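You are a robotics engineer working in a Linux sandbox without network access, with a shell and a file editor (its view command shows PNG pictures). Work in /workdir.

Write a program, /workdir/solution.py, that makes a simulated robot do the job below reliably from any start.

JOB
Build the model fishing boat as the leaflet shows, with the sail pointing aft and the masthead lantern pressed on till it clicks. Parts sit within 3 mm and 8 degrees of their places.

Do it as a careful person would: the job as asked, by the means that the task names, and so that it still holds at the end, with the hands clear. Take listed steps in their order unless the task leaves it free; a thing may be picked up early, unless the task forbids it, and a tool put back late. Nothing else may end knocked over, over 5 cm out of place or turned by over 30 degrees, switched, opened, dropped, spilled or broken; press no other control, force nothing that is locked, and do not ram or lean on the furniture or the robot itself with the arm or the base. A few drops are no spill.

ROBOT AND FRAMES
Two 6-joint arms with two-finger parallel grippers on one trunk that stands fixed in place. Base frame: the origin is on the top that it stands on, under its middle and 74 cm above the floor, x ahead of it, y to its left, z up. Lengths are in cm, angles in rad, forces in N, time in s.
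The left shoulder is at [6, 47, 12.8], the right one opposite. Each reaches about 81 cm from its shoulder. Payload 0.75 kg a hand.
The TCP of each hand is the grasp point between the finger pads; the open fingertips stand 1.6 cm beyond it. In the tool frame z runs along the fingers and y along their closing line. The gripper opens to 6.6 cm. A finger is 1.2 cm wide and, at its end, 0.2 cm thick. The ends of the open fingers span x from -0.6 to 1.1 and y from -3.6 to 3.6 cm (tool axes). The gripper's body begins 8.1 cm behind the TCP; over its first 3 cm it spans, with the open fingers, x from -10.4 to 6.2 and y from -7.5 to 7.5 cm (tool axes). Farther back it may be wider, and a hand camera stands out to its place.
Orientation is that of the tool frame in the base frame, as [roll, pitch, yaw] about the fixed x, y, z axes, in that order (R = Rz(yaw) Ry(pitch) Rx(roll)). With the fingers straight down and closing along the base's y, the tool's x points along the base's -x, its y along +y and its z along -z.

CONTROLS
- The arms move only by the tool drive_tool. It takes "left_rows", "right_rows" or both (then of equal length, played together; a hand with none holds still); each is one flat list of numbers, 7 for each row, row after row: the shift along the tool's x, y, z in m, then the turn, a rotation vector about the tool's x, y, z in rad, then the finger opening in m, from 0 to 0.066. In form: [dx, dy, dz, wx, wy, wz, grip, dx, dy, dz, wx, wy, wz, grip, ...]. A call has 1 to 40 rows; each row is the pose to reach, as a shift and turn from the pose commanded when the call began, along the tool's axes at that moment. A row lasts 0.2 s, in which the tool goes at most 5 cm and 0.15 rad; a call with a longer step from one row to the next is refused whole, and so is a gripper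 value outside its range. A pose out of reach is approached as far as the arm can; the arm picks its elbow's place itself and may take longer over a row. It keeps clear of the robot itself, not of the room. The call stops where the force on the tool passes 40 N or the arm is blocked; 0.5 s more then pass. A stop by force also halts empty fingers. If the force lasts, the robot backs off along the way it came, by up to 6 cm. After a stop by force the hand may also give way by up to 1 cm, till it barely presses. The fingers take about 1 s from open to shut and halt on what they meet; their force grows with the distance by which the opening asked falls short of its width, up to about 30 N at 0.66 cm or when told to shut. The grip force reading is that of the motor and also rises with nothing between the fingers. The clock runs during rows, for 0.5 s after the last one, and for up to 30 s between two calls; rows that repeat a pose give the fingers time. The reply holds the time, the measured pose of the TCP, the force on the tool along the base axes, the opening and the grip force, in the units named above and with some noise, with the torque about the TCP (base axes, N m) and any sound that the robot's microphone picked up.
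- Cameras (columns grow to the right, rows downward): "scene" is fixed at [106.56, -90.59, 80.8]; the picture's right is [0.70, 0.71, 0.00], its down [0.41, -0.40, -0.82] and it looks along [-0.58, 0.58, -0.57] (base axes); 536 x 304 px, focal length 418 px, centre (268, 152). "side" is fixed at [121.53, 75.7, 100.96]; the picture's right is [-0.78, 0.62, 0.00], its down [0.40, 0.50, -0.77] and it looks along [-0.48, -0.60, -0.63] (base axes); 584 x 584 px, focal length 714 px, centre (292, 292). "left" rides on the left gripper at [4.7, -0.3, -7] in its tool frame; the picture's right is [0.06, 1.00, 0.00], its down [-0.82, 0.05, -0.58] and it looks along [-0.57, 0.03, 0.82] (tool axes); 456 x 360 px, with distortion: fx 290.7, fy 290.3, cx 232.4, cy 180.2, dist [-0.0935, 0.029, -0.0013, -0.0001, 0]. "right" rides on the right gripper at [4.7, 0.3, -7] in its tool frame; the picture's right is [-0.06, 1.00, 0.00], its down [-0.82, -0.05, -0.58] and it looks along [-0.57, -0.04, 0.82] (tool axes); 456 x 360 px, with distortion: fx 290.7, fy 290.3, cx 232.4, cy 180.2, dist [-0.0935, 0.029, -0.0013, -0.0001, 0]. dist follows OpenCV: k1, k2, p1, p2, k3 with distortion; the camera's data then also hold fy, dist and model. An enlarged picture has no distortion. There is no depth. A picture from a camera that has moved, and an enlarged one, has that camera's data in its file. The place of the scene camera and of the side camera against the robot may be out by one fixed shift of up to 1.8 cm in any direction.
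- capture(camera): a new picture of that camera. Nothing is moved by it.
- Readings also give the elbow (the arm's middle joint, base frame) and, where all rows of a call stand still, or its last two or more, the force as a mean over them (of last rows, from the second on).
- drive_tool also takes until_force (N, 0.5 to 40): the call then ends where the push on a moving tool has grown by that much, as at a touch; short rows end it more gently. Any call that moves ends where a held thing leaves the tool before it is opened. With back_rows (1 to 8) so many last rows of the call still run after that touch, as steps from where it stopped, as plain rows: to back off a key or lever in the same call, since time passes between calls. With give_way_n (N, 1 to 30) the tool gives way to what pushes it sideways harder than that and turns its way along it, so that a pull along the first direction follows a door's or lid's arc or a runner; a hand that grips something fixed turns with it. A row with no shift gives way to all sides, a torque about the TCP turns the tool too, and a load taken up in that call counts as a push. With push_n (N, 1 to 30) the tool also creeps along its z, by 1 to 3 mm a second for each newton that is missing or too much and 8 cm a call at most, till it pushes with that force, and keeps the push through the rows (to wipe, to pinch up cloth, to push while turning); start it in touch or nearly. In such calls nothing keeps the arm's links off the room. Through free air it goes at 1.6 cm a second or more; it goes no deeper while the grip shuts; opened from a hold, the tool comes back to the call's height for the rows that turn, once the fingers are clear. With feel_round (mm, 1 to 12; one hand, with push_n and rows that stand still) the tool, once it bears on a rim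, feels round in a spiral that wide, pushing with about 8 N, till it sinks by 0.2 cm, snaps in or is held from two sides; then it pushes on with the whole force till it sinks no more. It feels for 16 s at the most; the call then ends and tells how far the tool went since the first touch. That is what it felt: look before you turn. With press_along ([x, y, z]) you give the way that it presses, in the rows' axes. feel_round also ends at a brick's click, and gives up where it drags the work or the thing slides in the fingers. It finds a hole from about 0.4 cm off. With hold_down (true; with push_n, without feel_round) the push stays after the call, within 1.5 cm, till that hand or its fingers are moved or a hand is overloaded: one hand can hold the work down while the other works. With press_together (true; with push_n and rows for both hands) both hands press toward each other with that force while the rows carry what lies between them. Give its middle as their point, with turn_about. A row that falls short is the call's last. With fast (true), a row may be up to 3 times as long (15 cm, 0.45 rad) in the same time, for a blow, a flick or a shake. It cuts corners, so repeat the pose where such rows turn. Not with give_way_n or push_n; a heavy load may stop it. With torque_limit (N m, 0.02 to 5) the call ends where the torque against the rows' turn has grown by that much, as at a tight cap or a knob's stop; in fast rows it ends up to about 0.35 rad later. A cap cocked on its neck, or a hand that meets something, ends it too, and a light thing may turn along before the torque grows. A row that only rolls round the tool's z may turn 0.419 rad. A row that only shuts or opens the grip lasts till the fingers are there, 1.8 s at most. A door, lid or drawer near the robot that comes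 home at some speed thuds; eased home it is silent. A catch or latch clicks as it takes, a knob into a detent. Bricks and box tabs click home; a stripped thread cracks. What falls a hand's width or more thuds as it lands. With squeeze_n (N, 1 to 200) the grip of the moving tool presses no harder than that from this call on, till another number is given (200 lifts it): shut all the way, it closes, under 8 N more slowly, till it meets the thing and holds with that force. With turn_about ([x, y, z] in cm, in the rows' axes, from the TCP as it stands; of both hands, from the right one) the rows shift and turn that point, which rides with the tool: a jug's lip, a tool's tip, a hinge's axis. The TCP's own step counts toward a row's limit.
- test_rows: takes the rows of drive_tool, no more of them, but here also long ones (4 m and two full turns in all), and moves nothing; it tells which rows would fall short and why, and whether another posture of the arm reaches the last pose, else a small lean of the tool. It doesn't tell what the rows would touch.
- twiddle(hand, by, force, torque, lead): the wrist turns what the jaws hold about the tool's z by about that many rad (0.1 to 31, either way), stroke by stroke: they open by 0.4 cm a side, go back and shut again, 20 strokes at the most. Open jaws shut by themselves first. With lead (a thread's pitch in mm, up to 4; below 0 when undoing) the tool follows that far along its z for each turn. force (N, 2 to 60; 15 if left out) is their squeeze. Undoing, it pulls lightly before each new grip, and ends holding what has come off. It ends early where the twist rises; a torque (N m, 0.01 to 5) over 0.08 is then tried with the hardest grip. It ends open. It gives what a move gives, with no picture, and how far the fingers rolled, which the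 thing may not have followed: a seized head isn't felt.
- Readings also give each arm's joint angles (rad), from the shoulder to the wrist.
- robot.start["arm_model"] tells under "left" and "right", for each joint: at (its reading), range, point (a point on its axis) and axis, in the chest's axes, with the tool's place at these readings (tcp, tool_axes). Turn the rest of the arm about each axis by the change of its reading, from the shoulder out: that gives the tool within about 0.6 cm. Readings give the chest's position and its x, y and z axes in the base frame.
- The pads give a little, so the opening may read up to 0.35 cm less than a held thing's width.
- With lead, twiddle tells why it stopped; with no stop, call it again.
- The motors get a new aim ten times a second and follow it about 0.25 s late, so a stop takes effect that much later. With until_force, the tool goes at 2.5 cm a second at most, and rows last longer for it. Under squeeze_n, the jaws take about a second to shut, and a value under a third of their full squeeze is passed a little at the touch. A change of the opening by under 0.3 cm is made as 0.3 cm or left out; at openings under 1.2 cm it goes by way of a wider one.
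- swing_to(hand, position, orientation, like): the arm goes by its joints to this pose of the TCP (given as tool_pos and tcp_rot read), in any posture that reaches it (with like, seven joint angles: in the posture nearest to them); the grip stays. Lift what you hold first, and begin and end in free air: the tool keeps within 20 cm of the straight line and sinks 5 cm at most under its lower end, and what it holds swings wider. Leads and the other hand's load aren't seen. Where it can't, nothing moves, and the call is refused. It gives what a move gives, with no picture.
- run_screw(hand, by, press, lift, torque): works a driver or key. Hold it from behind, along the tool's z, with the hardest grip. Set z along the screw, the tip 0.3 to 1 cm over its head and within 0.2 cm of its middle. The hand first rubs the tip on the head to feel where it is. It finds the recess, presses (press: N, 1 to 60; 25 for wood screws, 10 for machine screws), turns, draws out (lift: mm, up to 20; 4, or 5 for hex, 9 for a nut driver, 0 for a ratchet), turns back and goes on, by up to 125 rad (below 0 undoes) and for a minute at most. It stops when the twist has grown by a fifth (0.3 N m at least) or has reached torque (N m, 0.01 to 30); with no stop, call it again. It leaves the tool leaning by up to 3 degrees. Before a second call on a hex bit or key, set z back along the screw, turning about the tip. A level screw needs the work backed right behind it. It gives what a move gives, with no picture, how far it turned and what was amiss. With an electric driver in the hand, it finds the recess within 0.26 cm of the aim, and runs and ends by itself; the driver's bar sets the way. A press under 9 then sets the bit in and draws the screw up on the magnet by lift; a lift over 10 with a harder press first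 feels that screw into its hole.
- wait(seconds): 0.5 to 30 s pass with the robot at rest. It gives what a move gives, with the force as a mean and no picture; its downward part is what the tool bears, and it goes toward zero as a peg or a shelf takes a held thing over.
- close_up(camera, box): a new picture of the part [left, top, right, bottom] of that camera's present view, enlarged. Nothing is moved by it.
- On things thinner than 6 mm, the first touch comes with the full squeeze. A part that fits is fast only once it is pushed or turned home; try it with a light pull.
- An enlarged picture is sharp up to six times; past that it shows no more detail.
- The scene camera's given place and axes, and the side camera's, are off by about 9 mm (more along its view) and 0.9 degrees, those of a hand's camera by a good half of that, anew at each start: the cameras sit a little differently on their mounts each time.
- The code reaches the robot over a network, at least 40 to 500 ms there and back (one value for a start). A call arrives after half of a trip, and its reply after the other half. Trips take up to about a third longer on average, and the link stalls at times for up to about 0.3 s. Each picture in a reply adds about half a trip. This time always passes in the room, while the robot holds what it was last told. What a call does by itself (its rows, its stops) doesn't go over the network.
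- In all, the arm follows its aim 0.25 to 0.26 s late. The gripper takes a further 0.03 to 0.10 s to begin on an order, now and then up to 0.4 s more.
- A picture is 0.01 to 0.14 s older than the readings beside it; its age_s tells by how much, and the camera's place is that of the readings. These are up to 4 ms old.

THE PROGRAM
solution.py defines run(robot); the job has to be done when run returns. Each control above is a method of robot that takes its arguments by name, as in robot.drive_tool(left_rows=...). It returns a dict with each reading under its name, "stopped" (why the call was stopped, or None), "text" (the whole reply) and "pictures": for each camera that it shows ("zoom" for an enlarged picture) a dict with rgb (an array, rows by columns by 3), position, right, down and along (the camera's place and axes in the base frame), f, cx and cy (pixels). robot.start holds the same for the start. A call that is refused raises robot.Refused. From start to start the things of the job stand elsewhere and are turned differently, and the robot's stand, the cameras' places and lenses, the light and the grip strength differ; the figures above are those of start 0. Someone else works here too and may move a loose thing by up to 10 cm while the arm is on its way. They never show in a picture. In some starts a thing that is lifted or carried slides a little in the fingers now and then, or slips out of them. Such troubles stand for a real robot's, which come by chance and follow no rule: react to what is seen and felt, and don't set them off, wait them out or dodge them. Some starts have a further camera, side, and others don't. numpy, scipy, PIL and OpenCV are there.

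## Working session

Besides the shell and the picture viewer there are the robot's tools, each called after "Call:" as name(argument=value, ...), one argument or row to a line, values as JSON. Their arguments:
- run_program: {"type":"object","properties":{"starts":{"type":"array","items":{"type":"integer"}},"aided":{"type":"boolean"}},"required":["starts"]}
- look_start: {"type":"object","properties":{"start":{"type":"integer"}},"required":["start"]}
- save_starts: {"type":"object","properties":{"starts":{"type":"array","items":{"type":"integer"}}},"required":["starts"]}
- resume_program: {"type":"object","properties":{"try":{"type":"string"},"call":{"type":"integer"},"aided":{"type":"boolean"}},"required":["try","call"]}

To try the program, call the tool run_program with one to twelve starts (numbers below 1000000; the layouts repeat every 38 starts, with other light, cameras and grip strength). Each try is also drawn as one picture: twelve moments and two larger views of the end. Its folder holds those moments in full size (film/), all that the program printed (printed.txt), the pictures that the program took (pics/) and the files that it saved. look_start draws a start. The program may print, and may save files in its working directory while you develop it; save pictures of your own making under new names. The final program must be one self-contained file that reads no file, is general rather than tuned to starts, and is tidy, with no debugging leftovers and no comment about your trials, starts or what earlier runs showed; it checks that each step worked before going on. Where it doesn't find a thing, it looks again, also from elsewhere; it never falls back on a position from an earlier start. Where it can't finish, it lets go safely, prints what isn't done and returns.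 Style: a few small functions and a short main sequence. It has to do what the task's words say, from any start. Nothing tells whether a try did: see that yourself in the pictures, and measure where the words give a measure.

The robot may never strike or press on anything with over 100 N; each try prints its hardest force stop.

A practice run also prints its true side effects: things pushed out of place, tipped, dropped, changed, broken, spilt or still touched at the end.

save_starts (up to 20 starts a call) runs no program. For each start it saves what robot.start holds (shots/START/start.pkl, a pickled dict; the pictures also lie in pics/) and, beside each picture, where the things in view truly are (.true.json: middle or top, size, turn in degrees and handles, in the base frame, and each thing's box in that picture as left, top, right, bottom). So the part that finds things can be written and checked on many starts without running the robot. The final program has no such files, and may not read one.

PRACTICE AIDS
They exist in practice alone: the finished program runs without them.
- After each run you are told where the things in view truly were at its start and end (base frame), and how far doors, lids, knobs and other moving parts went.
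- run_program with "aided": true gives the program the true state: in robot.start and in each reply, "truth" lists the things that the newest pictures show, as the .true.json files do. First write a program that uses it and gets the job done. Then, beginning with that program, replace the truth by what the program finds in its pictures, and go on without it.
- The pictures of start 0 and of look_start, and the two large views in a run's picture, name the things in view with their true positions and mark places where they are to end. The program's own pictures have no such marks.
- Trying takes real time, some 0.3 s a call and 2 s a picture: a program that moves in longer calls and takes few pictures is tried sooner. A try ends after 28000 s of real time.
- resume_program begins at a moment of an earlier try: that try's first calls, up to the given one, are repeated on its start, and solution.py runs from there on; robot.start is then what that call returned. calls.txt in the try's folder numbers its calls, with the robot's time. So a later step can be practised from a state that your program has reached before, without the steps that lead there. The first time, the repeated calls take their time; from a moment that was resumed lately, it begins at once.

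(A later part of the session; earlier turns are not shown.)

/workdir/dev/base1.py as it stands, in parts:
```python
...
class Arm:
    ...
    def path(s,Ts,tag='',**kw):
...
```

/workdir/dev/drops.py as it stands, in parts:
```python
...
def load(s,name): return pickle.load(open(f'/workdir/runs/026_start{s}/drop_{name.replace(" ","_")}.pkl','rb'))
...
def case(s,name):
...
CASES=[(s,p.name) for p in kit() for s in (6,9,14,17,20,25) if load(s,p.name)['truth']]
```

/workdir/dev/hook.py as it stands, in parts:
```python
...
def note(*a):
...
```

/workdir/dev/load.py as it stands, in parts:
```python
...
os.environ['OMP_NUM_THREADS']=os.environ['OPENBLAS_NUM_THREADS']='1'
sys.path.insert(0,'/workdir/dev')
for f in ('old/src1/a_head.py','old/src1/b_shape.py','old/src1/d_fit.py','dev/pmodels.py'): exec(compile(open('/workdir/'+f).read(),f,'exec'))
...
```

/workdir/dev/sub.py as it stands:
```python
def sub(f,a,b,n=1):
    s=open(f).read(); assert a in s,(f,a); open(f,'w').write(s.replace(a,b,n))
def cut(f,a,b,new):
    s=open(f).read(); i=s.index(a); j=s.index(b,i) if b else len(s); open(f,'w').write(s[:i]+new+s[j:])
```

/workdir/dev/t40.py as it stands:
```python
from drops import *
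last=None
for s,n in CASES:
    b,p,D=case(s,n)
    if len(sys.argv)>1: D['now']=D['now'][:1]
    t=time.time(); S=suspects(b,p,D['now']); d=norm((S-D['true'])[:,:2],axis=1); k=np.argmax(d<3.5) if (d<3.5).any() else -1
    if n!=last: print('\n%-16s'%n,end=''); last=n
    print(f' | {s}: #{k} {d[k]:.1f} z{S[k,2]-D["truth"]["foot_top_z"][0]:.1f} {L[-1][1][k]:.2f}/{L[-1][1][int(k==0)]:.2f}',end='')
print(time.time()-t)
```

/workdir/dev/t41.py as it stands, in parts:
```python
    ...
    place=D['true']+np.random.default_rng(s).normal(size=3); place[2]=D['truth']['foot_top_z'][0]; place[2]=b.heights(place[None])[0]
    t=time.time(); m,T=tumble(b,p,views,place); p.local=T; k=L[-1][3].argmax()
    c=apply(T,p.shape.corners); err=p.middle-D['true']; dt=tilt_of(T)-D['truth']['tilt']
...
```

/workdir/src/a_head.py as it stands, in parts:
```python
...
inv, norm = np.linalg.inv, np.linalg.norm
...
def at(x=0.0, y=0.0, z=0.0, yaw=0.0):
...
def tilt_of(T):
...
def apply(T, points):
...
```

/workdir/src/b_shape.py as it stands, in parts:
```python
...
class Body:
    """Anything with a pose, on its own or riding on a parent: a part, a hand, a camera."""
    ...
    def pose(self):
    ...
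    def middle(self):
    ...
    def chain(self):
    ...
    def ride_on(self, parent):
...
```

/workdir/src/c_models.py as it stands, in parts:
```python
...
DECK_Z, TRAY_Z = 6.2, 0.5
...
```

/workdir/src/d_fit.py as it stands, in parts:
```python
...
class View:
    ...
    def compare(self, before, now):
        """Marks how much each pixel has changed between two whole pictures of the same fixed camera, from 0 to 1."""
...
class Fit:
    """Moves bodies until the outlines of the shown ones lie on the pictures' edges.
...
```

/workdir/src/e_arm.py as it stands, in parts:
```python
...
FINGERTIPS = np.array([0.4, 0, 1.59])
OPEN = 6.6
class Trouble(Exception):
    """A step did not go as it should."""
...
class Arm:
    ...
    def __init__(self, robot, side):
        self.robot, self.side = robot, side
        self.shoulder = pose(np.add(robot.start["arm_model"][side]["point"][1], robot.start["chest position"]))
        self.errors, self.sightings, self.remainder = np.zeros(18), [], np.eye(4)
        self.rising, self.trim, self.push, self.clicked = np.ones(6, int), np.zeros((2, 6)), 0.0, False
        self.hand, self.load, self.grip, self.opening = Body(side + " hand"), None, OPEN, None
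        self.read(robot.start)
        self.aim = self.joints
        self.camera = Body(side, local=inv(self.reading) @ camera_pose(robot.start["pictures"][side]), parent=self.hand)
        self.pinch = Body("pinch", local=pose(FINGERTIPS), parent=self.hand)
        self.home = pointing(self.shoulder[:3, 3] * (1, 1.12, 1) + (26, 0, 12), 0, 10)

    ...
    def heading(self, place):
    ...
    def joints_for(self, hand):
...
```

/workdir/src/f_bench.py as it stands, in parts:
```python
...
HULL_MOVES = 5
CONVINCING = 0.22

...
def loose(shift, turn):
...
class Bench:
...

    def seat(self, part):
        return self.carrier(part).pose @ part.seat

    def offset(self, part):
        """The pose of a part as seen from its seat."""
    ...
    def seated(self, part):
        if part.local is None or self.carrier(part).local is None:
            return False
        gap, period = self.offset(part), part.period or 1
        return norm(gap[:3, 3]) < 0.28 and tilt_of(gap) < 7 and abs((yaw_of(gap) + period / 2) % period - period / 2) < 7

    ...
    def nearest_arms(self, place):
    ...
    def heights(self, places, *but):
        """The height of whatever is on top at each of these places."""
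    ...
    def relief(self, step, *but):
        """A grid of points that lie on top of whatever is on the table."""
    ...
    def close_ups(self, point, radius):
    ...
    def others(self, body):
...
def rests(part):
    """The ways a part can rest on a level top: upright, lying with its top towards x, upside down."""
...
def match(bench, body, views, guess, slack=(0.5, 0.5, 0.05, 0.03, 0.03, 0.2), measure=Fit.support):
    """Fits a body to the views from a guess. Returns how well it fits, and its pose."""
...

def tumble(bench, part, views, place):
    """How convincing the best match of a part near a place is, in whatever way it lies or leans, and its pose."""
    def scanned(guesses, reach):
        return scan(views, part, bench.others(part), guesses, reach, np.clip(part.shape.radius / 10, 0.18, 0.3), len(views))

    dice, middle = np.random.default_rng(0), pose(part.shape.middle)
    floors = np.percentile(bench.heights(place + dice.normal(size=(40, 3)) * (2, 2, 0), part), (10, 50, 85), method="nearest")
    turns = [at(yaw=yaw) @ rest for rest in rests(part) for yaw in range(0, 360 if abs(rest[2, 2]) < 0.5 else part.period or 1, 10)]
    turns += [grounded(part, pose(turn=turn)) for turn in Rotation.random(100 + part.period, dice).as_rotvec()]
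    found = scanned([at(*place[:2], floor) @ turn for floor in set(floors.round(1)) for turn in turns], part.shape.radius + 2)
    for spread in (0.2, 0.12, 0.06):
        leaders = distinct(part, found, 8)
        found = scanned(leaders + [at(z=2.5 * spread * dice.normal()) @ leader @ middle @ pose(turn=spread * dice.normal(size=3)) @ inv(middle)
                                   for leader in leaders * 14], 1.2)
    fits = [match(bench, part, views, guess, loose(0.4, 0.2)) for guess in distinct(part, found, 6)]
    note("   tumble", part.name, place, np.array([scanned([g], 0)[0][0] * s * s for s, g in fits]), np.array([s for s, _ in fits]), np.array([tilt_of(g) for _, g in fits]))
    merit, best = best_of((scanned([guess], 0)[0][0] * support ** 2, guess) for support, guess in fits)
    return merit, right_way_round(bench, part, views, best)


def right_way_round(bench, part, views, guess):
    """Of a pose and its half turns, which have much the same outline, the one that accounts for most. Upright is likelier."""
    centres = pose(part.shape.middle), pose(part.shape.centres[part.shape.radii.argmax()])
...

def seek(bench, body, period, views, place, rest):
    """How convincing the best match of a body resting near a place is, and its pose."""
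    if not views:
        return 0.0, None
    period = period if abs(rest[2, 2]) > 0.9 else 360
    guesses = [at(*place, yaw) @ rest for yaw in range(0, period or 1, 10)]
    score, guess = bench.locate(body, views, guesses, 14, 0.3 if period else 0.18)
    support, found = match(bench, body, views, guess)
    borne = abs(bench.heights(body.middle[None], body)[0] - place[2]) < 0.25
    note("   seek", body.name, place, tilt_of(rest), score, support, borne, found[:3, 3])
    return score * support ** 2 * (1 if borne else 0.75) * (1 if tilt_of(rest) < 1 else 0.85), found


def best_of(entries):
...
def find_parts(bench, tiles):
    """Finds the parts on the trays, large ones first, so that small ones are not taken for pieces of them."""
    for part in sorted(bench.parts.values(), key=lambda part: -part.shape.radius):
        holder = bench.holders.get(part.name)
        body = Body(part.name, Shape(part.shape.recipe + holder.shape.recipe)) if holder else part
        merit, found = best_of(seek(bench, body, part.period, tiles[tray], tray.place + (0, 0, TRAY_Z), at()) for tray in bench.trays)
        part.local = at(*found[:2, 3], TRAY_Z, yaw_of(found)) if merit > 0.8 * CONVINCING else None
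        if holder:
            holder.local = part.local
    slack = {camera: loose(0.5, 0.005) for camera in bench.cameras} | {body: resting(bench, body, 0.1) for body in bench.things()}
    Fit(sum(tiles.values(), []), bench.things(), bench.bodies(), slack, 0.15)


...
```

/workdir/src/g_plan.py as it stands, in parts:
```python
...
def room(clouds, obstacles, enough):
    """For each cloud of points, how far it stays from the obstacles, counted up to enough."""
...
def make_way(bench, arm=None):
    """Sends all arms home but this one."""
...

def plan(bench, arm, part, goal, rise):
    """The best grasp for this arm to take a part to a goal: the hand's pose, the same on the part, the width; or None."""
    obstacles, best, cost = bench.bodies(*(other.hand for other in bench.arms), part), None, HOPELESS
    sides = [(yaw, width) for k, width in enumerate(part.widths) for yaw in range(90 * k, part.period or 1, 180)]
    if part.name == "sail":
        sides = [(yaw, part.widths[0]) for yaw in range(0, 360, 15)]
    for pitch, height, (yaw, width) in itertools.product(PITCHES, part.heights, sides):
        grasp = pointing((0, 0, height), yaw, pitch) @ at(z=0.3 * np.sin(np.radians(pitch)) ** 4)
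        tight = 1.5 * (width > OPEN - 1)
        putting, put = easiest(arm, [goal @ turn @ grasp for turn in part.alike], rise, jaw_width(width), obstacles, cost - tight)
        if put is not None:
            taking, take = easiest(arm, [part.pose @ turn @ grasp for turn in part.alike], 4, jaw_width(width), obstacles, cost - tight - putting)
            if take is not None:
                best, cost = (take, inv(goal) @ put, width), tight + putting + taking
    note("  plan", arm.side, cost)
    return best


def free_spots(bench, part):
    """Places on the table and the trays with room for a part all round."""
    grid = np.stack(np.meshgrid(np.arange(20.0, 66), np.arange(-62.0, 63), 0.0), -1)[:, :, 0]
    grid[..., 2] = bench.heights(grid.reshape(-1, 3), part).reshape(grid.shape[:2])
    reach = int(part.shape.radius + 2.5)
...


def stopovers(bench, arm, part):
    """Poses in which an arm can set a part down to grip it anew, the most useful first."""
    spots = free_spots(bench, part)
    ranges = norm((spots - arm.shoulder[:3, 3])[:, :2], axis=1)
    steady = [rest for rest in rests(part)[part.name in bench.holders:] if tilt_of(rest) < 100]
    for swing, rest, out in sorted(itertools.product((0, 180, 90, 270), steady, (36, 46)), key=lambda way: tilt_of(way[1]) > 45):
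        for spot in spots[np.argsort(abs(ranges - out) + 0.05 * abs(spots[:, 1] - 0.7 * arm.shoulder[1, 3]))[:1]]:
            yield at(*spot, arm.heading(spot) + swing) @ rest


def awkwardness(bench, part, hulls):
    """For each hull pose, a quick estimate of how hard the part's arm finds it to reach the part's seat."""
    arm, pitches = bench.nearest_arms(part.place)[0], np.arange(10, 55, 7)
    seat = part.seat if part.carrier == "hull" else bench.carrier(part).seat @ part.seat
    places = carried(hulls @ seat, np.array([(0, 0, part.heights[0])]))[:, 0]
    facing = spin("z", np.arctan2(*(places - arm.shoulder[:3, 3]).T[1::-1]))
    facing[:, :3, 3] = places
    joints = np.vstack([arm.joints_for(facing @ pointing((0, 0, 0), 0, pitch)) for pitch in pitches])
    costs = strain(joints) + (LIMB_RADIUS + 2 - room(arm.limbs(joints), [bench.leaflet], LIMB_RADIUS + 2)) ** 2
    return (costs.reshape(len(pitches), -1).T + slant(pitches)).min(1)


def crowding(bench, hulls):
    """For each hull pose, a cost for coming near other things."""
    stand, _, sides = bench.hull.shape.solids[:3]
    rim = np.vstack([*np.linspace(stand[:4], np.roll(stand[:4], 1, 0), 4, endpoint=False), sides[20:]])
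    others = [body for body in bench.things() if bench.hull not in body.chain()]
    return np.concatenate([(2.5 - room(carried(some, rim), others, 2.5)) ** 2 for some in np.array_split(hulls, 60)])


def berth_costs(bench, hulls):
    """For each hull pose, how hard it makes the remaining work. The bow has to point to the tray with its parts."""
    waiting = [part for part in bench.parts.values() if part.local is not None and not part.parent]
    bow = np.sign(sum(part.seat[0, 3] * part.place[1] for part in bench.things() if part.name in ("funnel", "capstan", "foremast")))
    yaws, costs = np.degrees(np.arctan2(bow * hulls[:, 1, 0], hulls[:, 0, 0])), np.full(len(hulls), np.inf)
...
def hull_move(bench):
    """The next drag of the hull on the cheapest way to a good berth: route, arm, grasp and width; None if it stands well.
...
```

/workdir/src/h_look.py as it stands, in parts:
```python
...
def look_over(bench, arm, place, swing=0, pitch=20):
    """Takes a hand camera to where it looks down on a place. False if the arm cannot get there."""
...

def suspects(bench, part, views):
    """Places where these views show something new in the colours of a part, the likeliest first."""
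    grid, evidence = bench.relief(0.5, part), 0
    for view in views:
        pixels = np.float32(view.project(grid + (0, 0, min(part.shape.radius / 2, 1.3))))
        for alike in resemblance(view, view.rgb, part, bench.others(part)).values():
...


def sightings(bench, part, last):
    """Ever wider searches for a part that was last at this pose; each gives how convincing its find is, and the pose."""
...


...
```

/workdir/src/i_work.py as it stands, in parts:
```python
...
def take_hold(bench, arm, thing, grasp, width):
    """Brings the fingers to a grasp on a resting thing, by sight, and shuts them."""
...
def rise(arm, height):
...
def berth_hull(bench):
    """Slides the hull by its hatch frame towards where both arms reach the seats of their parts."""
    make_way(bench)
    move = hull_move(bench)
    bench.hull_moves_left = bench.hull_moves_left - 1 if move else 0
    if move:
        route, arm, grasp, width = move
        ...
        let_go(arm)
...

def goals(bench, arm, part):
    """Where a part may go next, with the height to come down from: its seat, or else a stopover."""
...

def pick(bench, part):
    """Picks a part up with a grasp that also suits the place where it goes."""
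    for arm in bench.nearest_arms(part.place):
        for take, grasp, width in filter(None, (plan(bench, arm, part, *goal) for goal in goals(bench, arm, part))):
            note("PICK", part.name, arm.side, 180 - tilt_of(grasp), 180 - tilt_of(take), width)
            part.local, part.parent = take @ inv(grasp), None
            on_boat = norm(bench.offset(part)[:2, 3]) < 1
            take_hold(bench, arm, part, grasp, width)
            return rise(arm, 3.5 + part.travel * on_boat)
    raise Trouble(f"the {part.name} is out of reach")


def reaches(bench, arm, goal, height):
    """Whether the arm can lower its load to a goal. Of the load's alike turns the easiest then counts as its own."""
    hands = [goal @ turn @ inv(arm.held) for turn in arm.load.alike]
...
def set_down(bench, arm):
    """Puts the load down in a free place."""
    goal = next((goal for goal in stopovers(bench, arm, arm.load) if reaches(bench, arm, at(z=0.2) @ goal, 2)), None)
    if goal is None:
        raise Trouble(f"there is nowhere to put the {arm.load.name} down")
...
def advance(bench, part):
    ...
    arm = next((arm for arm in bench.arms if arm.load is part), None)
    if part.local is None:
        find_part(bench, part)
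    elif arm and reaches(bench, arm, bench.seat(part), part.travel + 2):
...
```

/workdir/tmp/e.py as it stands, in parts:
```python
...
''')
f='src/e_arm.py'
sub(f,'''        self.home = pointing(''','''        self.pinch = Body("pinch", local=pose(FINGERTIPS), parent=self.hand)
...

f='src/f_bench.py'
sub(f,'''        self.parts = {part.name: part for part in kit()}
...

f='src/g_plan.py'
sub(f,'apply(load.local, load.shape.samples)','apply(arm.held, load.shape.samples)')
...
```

View /workdir/tmp/a.png

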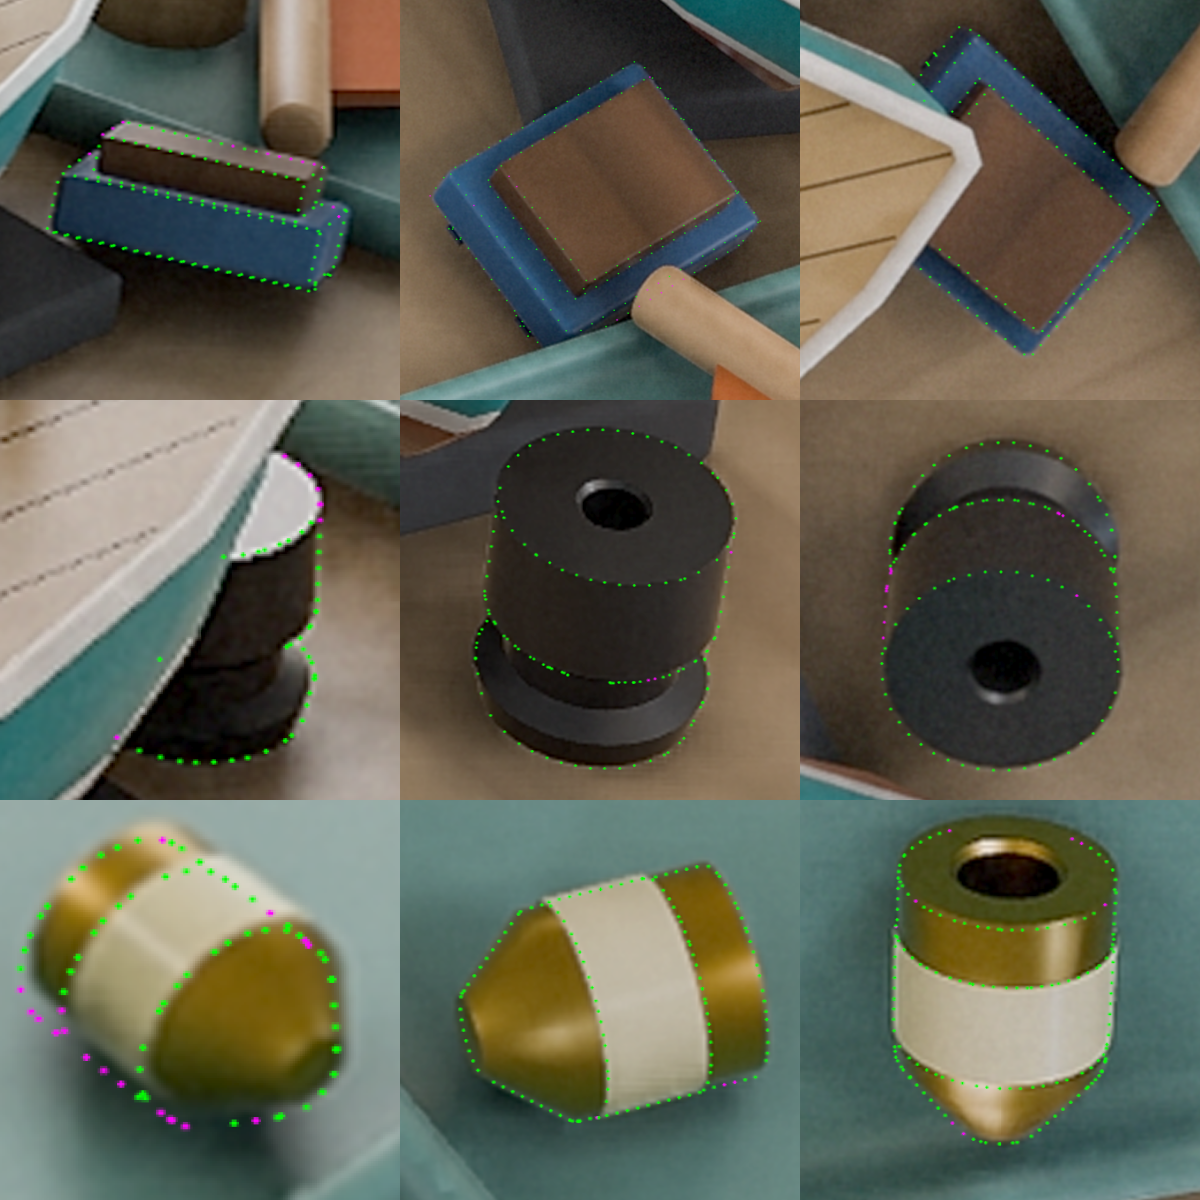

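```bash
cd /workdir && python - <<'E'
import sys; sys.path.insert(0,'/workdir/dev')
from sub import *
f='src/f_bench.py'
cut(f,'    merit, best = best_of((scanned','def seek(','''    merit, best = best_of((scanned([guess], 0)[0][0] * support ** 2, guess) for support, guess in fits)
    fits = [match(bench, part, views, best @ flip, loose(0.2, 0.1), Fit.evidence) for flip in flips(part.shape)]
    return merit, best_of((scanned([guess], 0)[0][0] * evidence * (1 - tilt_of(guess) / 2500), guess) for evidence, guess in fits)[1]


''')
sub(f,'def tumble(','''def flips(shape):
    """No turn, and the half turns that leave much the same outline."""
    centres = pose(shape.middle), pose(shape.centres[shape.radii.argmax()])
    return [at()] + [centre @ pose(turn=np.pi * axis) @ inv(centre) for centre in centres for axis in np.eye(3)]


def tumble(''')
sub(f,'''    borne = abs(bench.heights(body.middle[None], body)[0] - place[2]) < 0.25
    note("   seek", body.name, place, tilt_of(rest), score, support, borne, found[:3, 3])
    return score * support ** 2 * (1 if borne else 0.75) * (1 if tilt_of(rest) < 1 else 0.85), found
''','''    note("   seek", body.name, place, tilt_of(rest), score, support, found[:3, 3])
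    return score * support ** 2, found
''')
sub(f,'CONVINCING = 0.22','CONVINCING, PLAUSIBLE = 0.22, 0.13')
sub(f,'merit > 0.8 * CONVINCING','merit > PLAUSIBLE')
f='src/h_look.py'
cut(f,'def sightings(',None,'''def examine(bench, part, place, pairs=()):
    """Looks closely for a part near a place, with a hand camera too if need be: how convincing the find is, and its pose."""
    make_way(bench)
    arm, radius = bench.nearest_arms(place)[0], 1.5 * part.shape.radius + 3.5
    views = bench.close_ups(place + (0, 0, 1), radius)
    for view, (before, now) in itertools.product(views, pairs):
        if view.camera is now.camera:
            view.compare(before, now)
    found = tumble(bench, part, views, place) if len(views) > 1 else (0.0, None)
    if found[0] < CONVINCING and look_over(bench, arm, place, pitch=10):
        views += filter(None, [bench.view(arm.camera, place + (0, 0, 1), radius)])
        found = tumble(bench, part, views, place) if views else found
    return found


def sweep(bench, part, by_hand):
    """The places where something looks most like a part, in enlarged views of the whole table."""
    places = [tray.place + (0, 0, TRAY_Z) for tray in bench.trays] + [bench.hull.place + (0, 0, DECK_Z)]
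    finds = []
    for place in places + [np.array([x, y, 0.0]) for y in range(-50, 51, 25) for x in (32, 56)]:
        arm = bench.nearest_arms(place)[0]
        cameras = [arm.camera] if by_hand and look_over(bench, arm, place, pitch=10) else bench.cameras
        views = list(filter(None, (bench.view(camera, place, 18) for camera in cameras)))
        finds.append(best_of(seek(bench, part, part.period, views, place, rest) for rest in rests(part)))
    return [apply(found, part.shape.middle) for merit, found in sorted(finds, key=lambda find: -find[0])[:4] if merit]


def sightings(bench, part, last):
    """Ever wider searches for a part that was last at this pose; each gives how convincing its find is, and the pose."""
    for guess in [bench.seat(part)] + [last] * (last is not None):
        support, found = match(bench, part, bench.close_ups(apply(guess, part.shape.middle), part.shape.radius + 2), guess)
        yield CONVINCING * support / 0.68, found
    pairs = [(before, bench.view(before.camera)) for before in bench.earlier]
    for leads in (lambda: suspects(bench, part, pairs), lambda: sweep(bench, part, False), lambda: sweep(bench, part, True)):
        finds = [(0.0, None)]
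        for place in leads():
            finds.append(examine(bench, part, place, pairs))
            yield finds[-1]
        yield best_of((merit * CONVINCING / PLAUSIBLE, found) for merit, found in finds)
        make_way(bench)
        pairs = ()


def find_part(bench, part):
    """Finds a part again, wherever and however it has come to rest."""
    last, part.parent = None if part.local is None else part.pose, None
    part.local = None
    make_way(bench)
    for merit, found in sightings(bench, part, last):
        note(" sighting", part.name, merit, *([] if found is None else [found[:3, 3], tilt_of(found)]))
        part.local = found if merit > CONVINCING else None
        if part.local is not None:
            return part.ride_on(bench.carrier(part) if bench.seated(part) else None)
    raise Trouble(f"the {part.name} is not to be found")
''')
sub(f,'''def suspects(bench, part, views):
    """Places where these views show something new in the colours of a part, the likeliest first."""
    grid, evidence = bench.relief(0.5, part), 0
    for view in views:
''','''def suspects(bench, part, pairs):
    """Places where pairs of an earlier and a present view show something new in a part's colours, the likeliest first."""
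    grid, evidence = bench.relief(0.5, part), 0
    for before, view in pairs:
        view.compare(before, view)
''')
sub('dev/t40.py',"suspects(b,p,D['now'])","suspects(b,p,list(zip(D['ref'],D['now'])))")
sub('src/i_work.py','''    make_way(bench)
    move = hull_move(bench)
''','''    make_way(bench)
    bench.earlier = [bench.view(camera) for camera in bench.cameras]
    move = hull_move(bench)
''')
sub('src/f_bench.py','''    def seat(self, part):
        return self.carrier(part).pose @ part.seat
''','''    def seat(self, part):
        carrier = self.carrier(part)
        return (carrier.pose if carrier.parent or carrier is self.hull else self.seat(carrier)) @ part.seat
''')
sub('src/f_bench.py','''        if part.local is None or self.carrier(part).local is None:
''','''        if part.local is None:
''')
sub('dev/t41.py',"p.local=T; k=","p.local=T; pickle.dump(T,open(f'tmp/found/{s}_{n}.pkl','wb')) if mode=='hand' else 0; k=")
E
mkdir -p tmp/found; (python dev/t41.py hand 0 > tmp/o0.txt 2>&1 & python dev/t41.py hand 1 > tmp/o1.txt 2>&1; wait) ; cat tmp/o0.txt tmp/o1.txt | sort -k2,2 -s | grep -E "BAD|m 0.[01]|rror|forem"; python dev/t41.py fixed 0 "25:hatch cover" 17:roof 9:roof
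```

```text
 6 cabin            m 0.49 s 0.84 err 0.2 -0.0 tilt 7/173 13s BAD
 9 cabin            m 0.40 s 0.76 err 0.2 -0.1 tilt 7/173 12s BAD
14 foremast         m 0.30 s 0.76 err 0.1 -0.1 tilt 82/82 10s 
20 foremast         m 0.35 s 0.82 err 0.1 0.0 tilt 89/90 7s 
 6 foremast         m 0.26 s 0.69 err 0.0 -0.1 tilt 90/90 9s 
17 foremast         m 0.36 s 0.79 err 0.2 0.0 tilt 0/0 9s 
17 wheelhouse       m 0.14 s 0.60 err 0.2 0.0 tilt 0/0 10s 
25 hatch cover      m 0.25 s 0.70 err 0.3 -0.1 tilt 152/158 10s 
17 roof             m 0.23 s 0.67 err 0.2 -0.0 tilt 16/16 18s 
 9 roof             m 0.29 s 0.76 err 0.0 0.0 tilt 19/19 18s 
```

```bash
cd /workdir && python - <<'E'
import sys; sys.path.insert(0,'/workdir/dev')
from sub import *
f='src/g_plan.py'
sub(f,'''def plan(bench, arm, part, goal, rise):
    """The best grasp for this arm to take a part to a goal: the hand's pose, the same on the part, the width; or None."""
''','''def plan(bench, arm, part, source, goal, rise):
    """The best grasp to take a part from one pose to another: the hand's pose, the same on the part, the width; or None."""
''')
sub(f,'[part.pose @ turn @ grasp for turn','[source @ turn @ grasp for turn')
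cut(f,'def free_spots(','def awkwardness(','''def stopovers(bench, arm, part):
    """Free poses in which an arm might set a part down to grip it anew, upright ones first."""
    grid = bench.relief(1, part)
    flat = (cv2.morphologyEx(grid[..., 2].copy(), cv2.MORPH_GRADIENT, np.ones((5, 5)), borderValue=9) < 0.2) & (grid[..., 2] < 1)
    spots, space = grid[flat], cv2.distanceTransform(np.uint8(flat), cv2.DIST_L2, 3)[flat].clip(0, 7)
    ranges = norm((spots - arm.shoulder[:3, 3])[:, :2], axis=1)
    for rest, swing, out in itertools.product(rests(part)[part.name in bench.holders:], (180, 0, 135, 225, 90, 270), (34, 46)):
        for spot in spots[np.argsort(abs(ranges - out) - space + 0.1 * abs(spots[:, 1] - 0.7 * arm.shoulder[1, 3]))[:200]]:
            goal = at(*spot, arm.heading(spot) + swing) @ rest
            cells = np.round(apply(goal, part.shape.samples) - grid[0, 0])[:, :2].clip(0, np.subtract(flat.shape, 1))
            if flat[*np.int32(cells).T].all():
                yield goal
                break


def transfers(bench, part):
    """Ways to move a part, the most useful first: the arm, its plan or None, and the stopover unless it goes to its seat."""
    def to_seat(arm, source):
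        return plan(bench, arm, part, source, bench.seat(part), part.travel + 2)

    arms = bench.nearest_arms(part.place)
    yield from ((arm, to_seat(arm, part.pose), None) for arm in arms)
    detours = []
    for arm in (arm for arm in arms if plan(bench, arm, part, part.pose, part.pose, 4)):
        for goal in stopovers(bench, arm, part):
            way = plan(bench, arm, part, part.pose, goal, 2)
            if way and any(to_seat(other, goal) for other in arms):
                yield arm, way, goal
            elif norm(goal[:3, 3] - part.place) > 5:
                detours.append((arm, way, goal))
    yield from detours


''')
f='src/i_work.py'
cut(f,'def goals(','def reaches(','''def pick(bench, part):
    """Picks a part up with a grasp that also suits the place where it goes."""
    for arm, way, arm.stopover in transfers(bench, part):
        if way:
            take, grasp, width = way
            note("PICK", part.name, arm.side, 180 - tilt_of(grasp), 180 - tilt_of(take), width)
            part.local, part.parent = take @ inv(grasp), None
            on_boat = norm(bench.offset(part)[:2, 3]) < 1
            take_hold(bench, arm, part, grasp, width)
            return rise(arm, 3.5 + part.travel * on_boat)
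    raise Trouble(f"the {part.name} is out of reach")


''')
sub(f,'''    goal = next((goal for goal in stopovers(bench, arm, arm.load) if reaches(bench, arm, at(z=0.2) @ goal, 2)), None)
''','''    goals = itertools.chain([arm.stopover], stopovers(bench, arm, arm.load))
    goal = next((goal for goal in goals if goal is not None and reaches(bench, arm, at(z=0.2) @ goal, 2)), None)
''')
sub('src/e_arm.py','''        self.hand, self.load, self.grip, self.opening = Body(side + " hand"), None, OPEN, None
''','''        self.hand, self.grip, self.opening = Body(side + " hand"), OPEN, None
        self.load = self.stopover = None
''')
E
cat > dev/t42.py <<'E'
# virtual regrasping from the recorded landing poses
from drops import *
def fake_hold(b,arm,part,grasp,w):
    arm.hand.local=part.pose@grasp; arm.load=part; arm.opening=w-.2; arm.pinch.local=pose(FINGERTIPS); part.ride_on(arm.pinch)
ld.take_hold=fake_hold; ld.rise=lambda *a:None
def play(b,p):
    out=''
    for k in range(4):
        try: ld.pick(b,p)
        except Trouble: return out+' STUCK'
        a=next(a for a in b.arms if a.load); q=a.load; P=[l for l in L if l[0]=='PICK'][-1]; out+=f' {"" if q is p else q.name+":"}{P[2][0]}{P[3]:.0f}/{P[4]:.0f}'
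        if q is p and reaches(b,a,b.seat(p),p.travel+2): return out+' ok'
        g=a.stopover
        if g is None or not reaches(b,a,at(z=.2)@g,2): return out+' MISMATCH'
        q.parent=a.load=None; q.local=g; a.hand.local=a.home; out+=f'>{tilt_of(g):.0f}'
    return out+' LOOP'
def prepared(s,n):
    b,p,D=case(s,n)
    for q in b.parts.values():
        if q is p: break
        q.parent=b.carrier(q); q.local=q.seat
    for a in b.arms: a.hand.local=a.home; a.joints=a.joints_for(a.home)
    p.local=pickle.load(open(f'tmp/found/{s}_{n}.pkl','rb')); return b,p
if __name__=='__main__':
  for s,n in [(int(a.split(':')[0]),a.split(':')[1]) for a in sys.argv[2:]] or CASES[int(sys.argv[1])::2]:
    b,p=prepared(s,n); t=time.time(); near=sorted((room(apply(p.pose,p.shape.samples)[None],[o],6)[0],o.name) for o in b.others(p))[0]
    print(f'{s:2d} {n:16s} {p.place.round()} t{tilt_of(p.pose):.0f} near {near[1]} {near[0]:.1f}:',play(b,p),f'{time.time()-t:.0f}s',flush=True)
E
(timeout 560 python dev/t42.py 0 > tmp/o0.txt 2>&1 & timeout 560 python dev/t42.py 1 > tmp/o1.txt 2>&1; wait) ; cat tmp/o0.txt tmp/o1.txt | sort -k2,2 -s | grep -vE " t[0-9] .*: +[rl][0-9/]+ ok"; cat tmp/o?.txt | wc -l
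```

```text
17 cabin            [ 46. -23.   3.] t41 near wheelhouse 0.1:  r20/21 ok 0s
25 cabin            [ 47. -30.   2.] t37 near funnel 0.1:  r10/39 ok 0s
 6 capstan          [43. 20.  3.] t180 near hull 0.7:  STUCK 2s
17 capstan          [54. 28.  2.] t90 near barrel 1.9:  l60/30 ok 2s
25 capstan          [60. 33.  2.] t90 near masthead lantern 0.3:  l45/45 ok 2s
14 foremast         [43. 14.  7.] t82 near hatch cover -0.5:  STUCK 6s
20 foremast         [42. 24.  1.] t89 near hull 1.5:  STUCK 5s
 6 foremast         [45. 19.  7.] t90 near capstan -0.2:  l60/36 ok 2s
14 funnel           [54. -7.  1.] t90 near hull 5.7:  r135/46>90 r60/30 ok 16s
20 funnel           [ 51. -13.   1.] t90 near hull 5.6:  r90/16 ok 2s
 6 funnel           [ 50. -11.   1.] t90 near hull 4.1:  r90/10>90 r60/30 ok 16s
17 funnel           [ 53. -20.   2.] t90 near barrel 6.0:  r47/43 ok 2s
14 green lantern    [ 51. -17.   1.] t91 near barrel 6.0:  r90/4>90 r60/30 ok 10s
 9 green lantern    [ 61. -29.   1.] t88 near lifebuoy 0.6:  STUCK 2s
17 green lantern    [59. -4.  1.] t91 near barrel 6.0:  r135/44>90 r47/43 ok 10s
25 green lantern    [46. -5.  1.] t90 near hull 2.3:  STUCK 7s
14 hatch cover      [50. 14.  0.] t1 near hull 2.6:  l4/4>0 l12/12 ok 1s
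17 hatch cover      [43. 17.  0.] t9 near hull 0.1:  l10/19>0 l12/12 ok 1s
25 hatch cover      [48. 17.  2.] t157 near hull 0.2:  STUCK 0s
17 lifebuoy         [ 54. -11.   1.] t52 near barrel 6.0:  STUCK 10s
17 masthead lantern [60. 31.  1.] t89 near barrel 6.0:  l90/6 ok 0s
14 red lantern      [46. -2.  1.] t91 near hull 3.3:  STUCK 3s
 9 red lantern      [50. -4.  1.] t92 near hull 6.0:  STUCK 3s
14 roof             [ 67. -18.   0.] t0 near lifebuoy 3.0:  STUCK 0s
 9 roof             [ 54. -27.   1.] t19 near funnel 0.6:  r12/7 ok 0s
17 roof             [ 52. -15.   1.] t16 near funnel 1.3:  r12/10 ok 0s
25 roof             [ 52. -36.   2.] t27 near red lantern 2.5:  r4/27>0 r10/10 ok 0s
 6 sail             [41. 31.  6.] t114 near foremast -0.1:  STUCK 13s
25 sail             [48. 28.  7.] t117 near hatch cover 0.7:  STUCK 13s
14 sail             [47. 36.  2.] t10 near square holder -0.5:  l35/26 ok 0s
20 sail             [46. 36.  1.] t86 near round holder 0.1:  l90/9>90 l90/0>90 l90/0>90 l90/0>90 LOOP 87s
 6 wheelhouse       [ 46. -18.   1.] t19 near hull 4.3:  r28/9 ok 0s
 9 wheelhouse       [ 47. -32.   2.] t90 near roof 4.9:  r47/43 ok 0s
67
```

```bash
cd /workdir && ls && wc -l src/*.py && cat mk.sh && cat dev/hook.py && ls tmp | head -30
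```

```text
dev
mk.sh
old
pics
runs
shots
solution.py
src
start0
tmp
   60 src/a_head.py
  118 src/b_shape.py
  158 src/c_models.py
  323 src/d_fit.py
  194 src/e_arm.py
  232 src/f_bench.py
  232 src/g_plan.py
  146 src/h_look.py
  293 src/i_work.py
 1756 total
#!/bin/bash
cd /workdir; cat src/*.py dev/hook.py > solution.py; [ -n "$1" ] && echo "_UNTIL = '$1'" >> solution.py; python -c "import ast;ast.parse(open('solution.py').read())"


# ---- development hook
import os, pickle, time, traceback
cv2.setNumThreads(1)
np.set_printoptions(precision=2, suppress=True, linewidth=200)
UNITS = np.array([1, 1, 1, 57.3, 57.3, 57.3])
_print = print; _T0 = time.time(); _N = [0, 0]; _TRUTH = {}
_LOG = open("notes.txt", "w", buffering=1)
def note(*a):
    _print(f"[{_N[0]} {time.time()-_T0:.0f} {time.process_time():.0f}]", *[round(float(x), 2) if isinstance(x, (float, np.floating)) else "[" + " ".join(f"{v:.2f}".replace("0.", ".", int(abs(v) < .995)) for v in x) + "]" if isinstance(x, (np.ndarray, tuple)) and np.ndim(x) == 1 else x for x in a], file=_LOG)
class _Rec:
    def __init__(s, robot):
        s._r = robot; s.start = robot.start if robot.start.get("time_s", 9) < 1 else _resume()["start"]; s.Refused = robot.Refused; s._f = open("stream.pkl", "wb"); pickle.dump(("start", {}, robot.start), s._f)
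    def __getattr__(s, name):
        def call(**kw):
            if os.path.exists("/workdir/tmp/abort") or os.path.exists("abort"): raise KeyboardInterrupt
            r = getattr(s._r, name)(**kw); _N[0] += 1
            q = dict(r); q["pictures"] = {k: dict(p, rgb=cv2.imencode(".png", p["rgb"])[1]) for k, p in r.get("pictures", {}).items()}
            pickle.dump((name, kw, dict(q, pictures={}) if os.path.exists("/workdir/tmp/light") else q), s._f); s._f.flush()
            for t in r.get("truth") or []: _TRUTH[t["name"]] = t
            extra = [l for l in r["text"].splitlines() if l and not l.startswith(("time_s", "left_", "right_", "chest", "stops so far", "left joints allow", "right joints allow"))]
            if extra and not r.get("pictures"): note("TEXT", name, extra)
            return r
        return call
def _draw(view, outs, scale=1.5):
    im = cv2.resize(view.rgb[:, :, ::-1].astype(np.uint8), None, fx=scale, fy=scale, interpolation=cv2.INTER_CUBIC)
    for o in outs:
        if o.view is view:
            for p, s in zip(o.pixels()[0], o.support):
                cv2.circle(im, tuple(np.int32(((p + .5) * scale - .5) * 16)), 10, (0, 255, 0) if s > .4 else (255, 0, 255), -1, cv2.LINE_AA, 4)
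    return cv2.resize(im, (int(im.shape[1] * 540 / im.shape[0]), 540), interpolation=cv2.INTER_AREA)
_fit_init = Fit.__init__
def _fit(self, views, *a, **k):
    _fit_init(self, views, *a, **k); _N[1] += 1
    if views: cv2.imwrite(f"fit_{_N[0]:04d}_{_N[1]:03d}.jpg", np.hstack([_draw(v, self.outlines) for v in views[:4]]), [1, 88])
Fit.__init__ = _fit
def _all(b): return [b.hull, b.leaflet, *b.trays, *b.holders.values(), *b.parts.values(), *b.cameras, *(x for a in b.arms for x in (a.hand, a.camera)), None]
_KEYS = "errors sightings remainder rising trim push grip aim reply".split()
def _resume(): return pickle.load(open("/workdir/tmp/resume_%s.pkl" % os.getcwd().split("start")[-1], "rb"))
def checkpoint(b, name):
    A = _all(b); note("CHECKPOINT", name)
    if os.path.exists("/workdir/tmp/stop") or name == globals().get("_UNTIL"): raise KeyboardInterrupt
    pickle.dump(dict(start=b.robot.start, n=_N[0], moves=b.hull_moves_left, bodies=[(x.local, A.index(x.parent)) for x in A[:-1]], arms=[{k: getattr(a, k) for k in _KEYS} for a in b.arms]), open(f"state_{_N[0]}.pkl", "wb"))
def restore(b):
    if b.robot._r.start.get("time_s", 9) < 1: return False
    S = _resume(); A = _all(b); _N[0] = S["n"]; b.hull_moves_left = S.get("moves", 0)
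    for a, d in zip(b.arms, S["arms"]): a.__dict__.update(d); a.read(a.reply)
    for x, (local, k) in zip(A, S["bodies"]): x.local, x.parent = local, A[k]
    return True
_run = run
def run(robot):
    try: _run(_Rec(robot))
    except KeyboardInterrupt: pass
    except Exception: note(traceback.format_exc()); print(traceback.format_exc()[-200:])
    note("end")
if os.path.exists("/workdir/tmp/sabotage.py"): exec(open("/workdir/tmp/sabotage.py").read())
a.png
a.txt
all_scene.png
all_side.png
b.png
b.txt
c.png
cal_007_start0.pkl
cal_007_start1.pkl
cal_007_start2.pkl
cal_007_start3.pkl
cams.pkl
e.py
exp1.py
exp2.py
found
lay.pkl
lay.png
light
o0
o0.txt
o1
o1.txt
o2
o3
resume.pkl
resume_19.pkl
resume_2.pkl
sabotage.py
st.png
```

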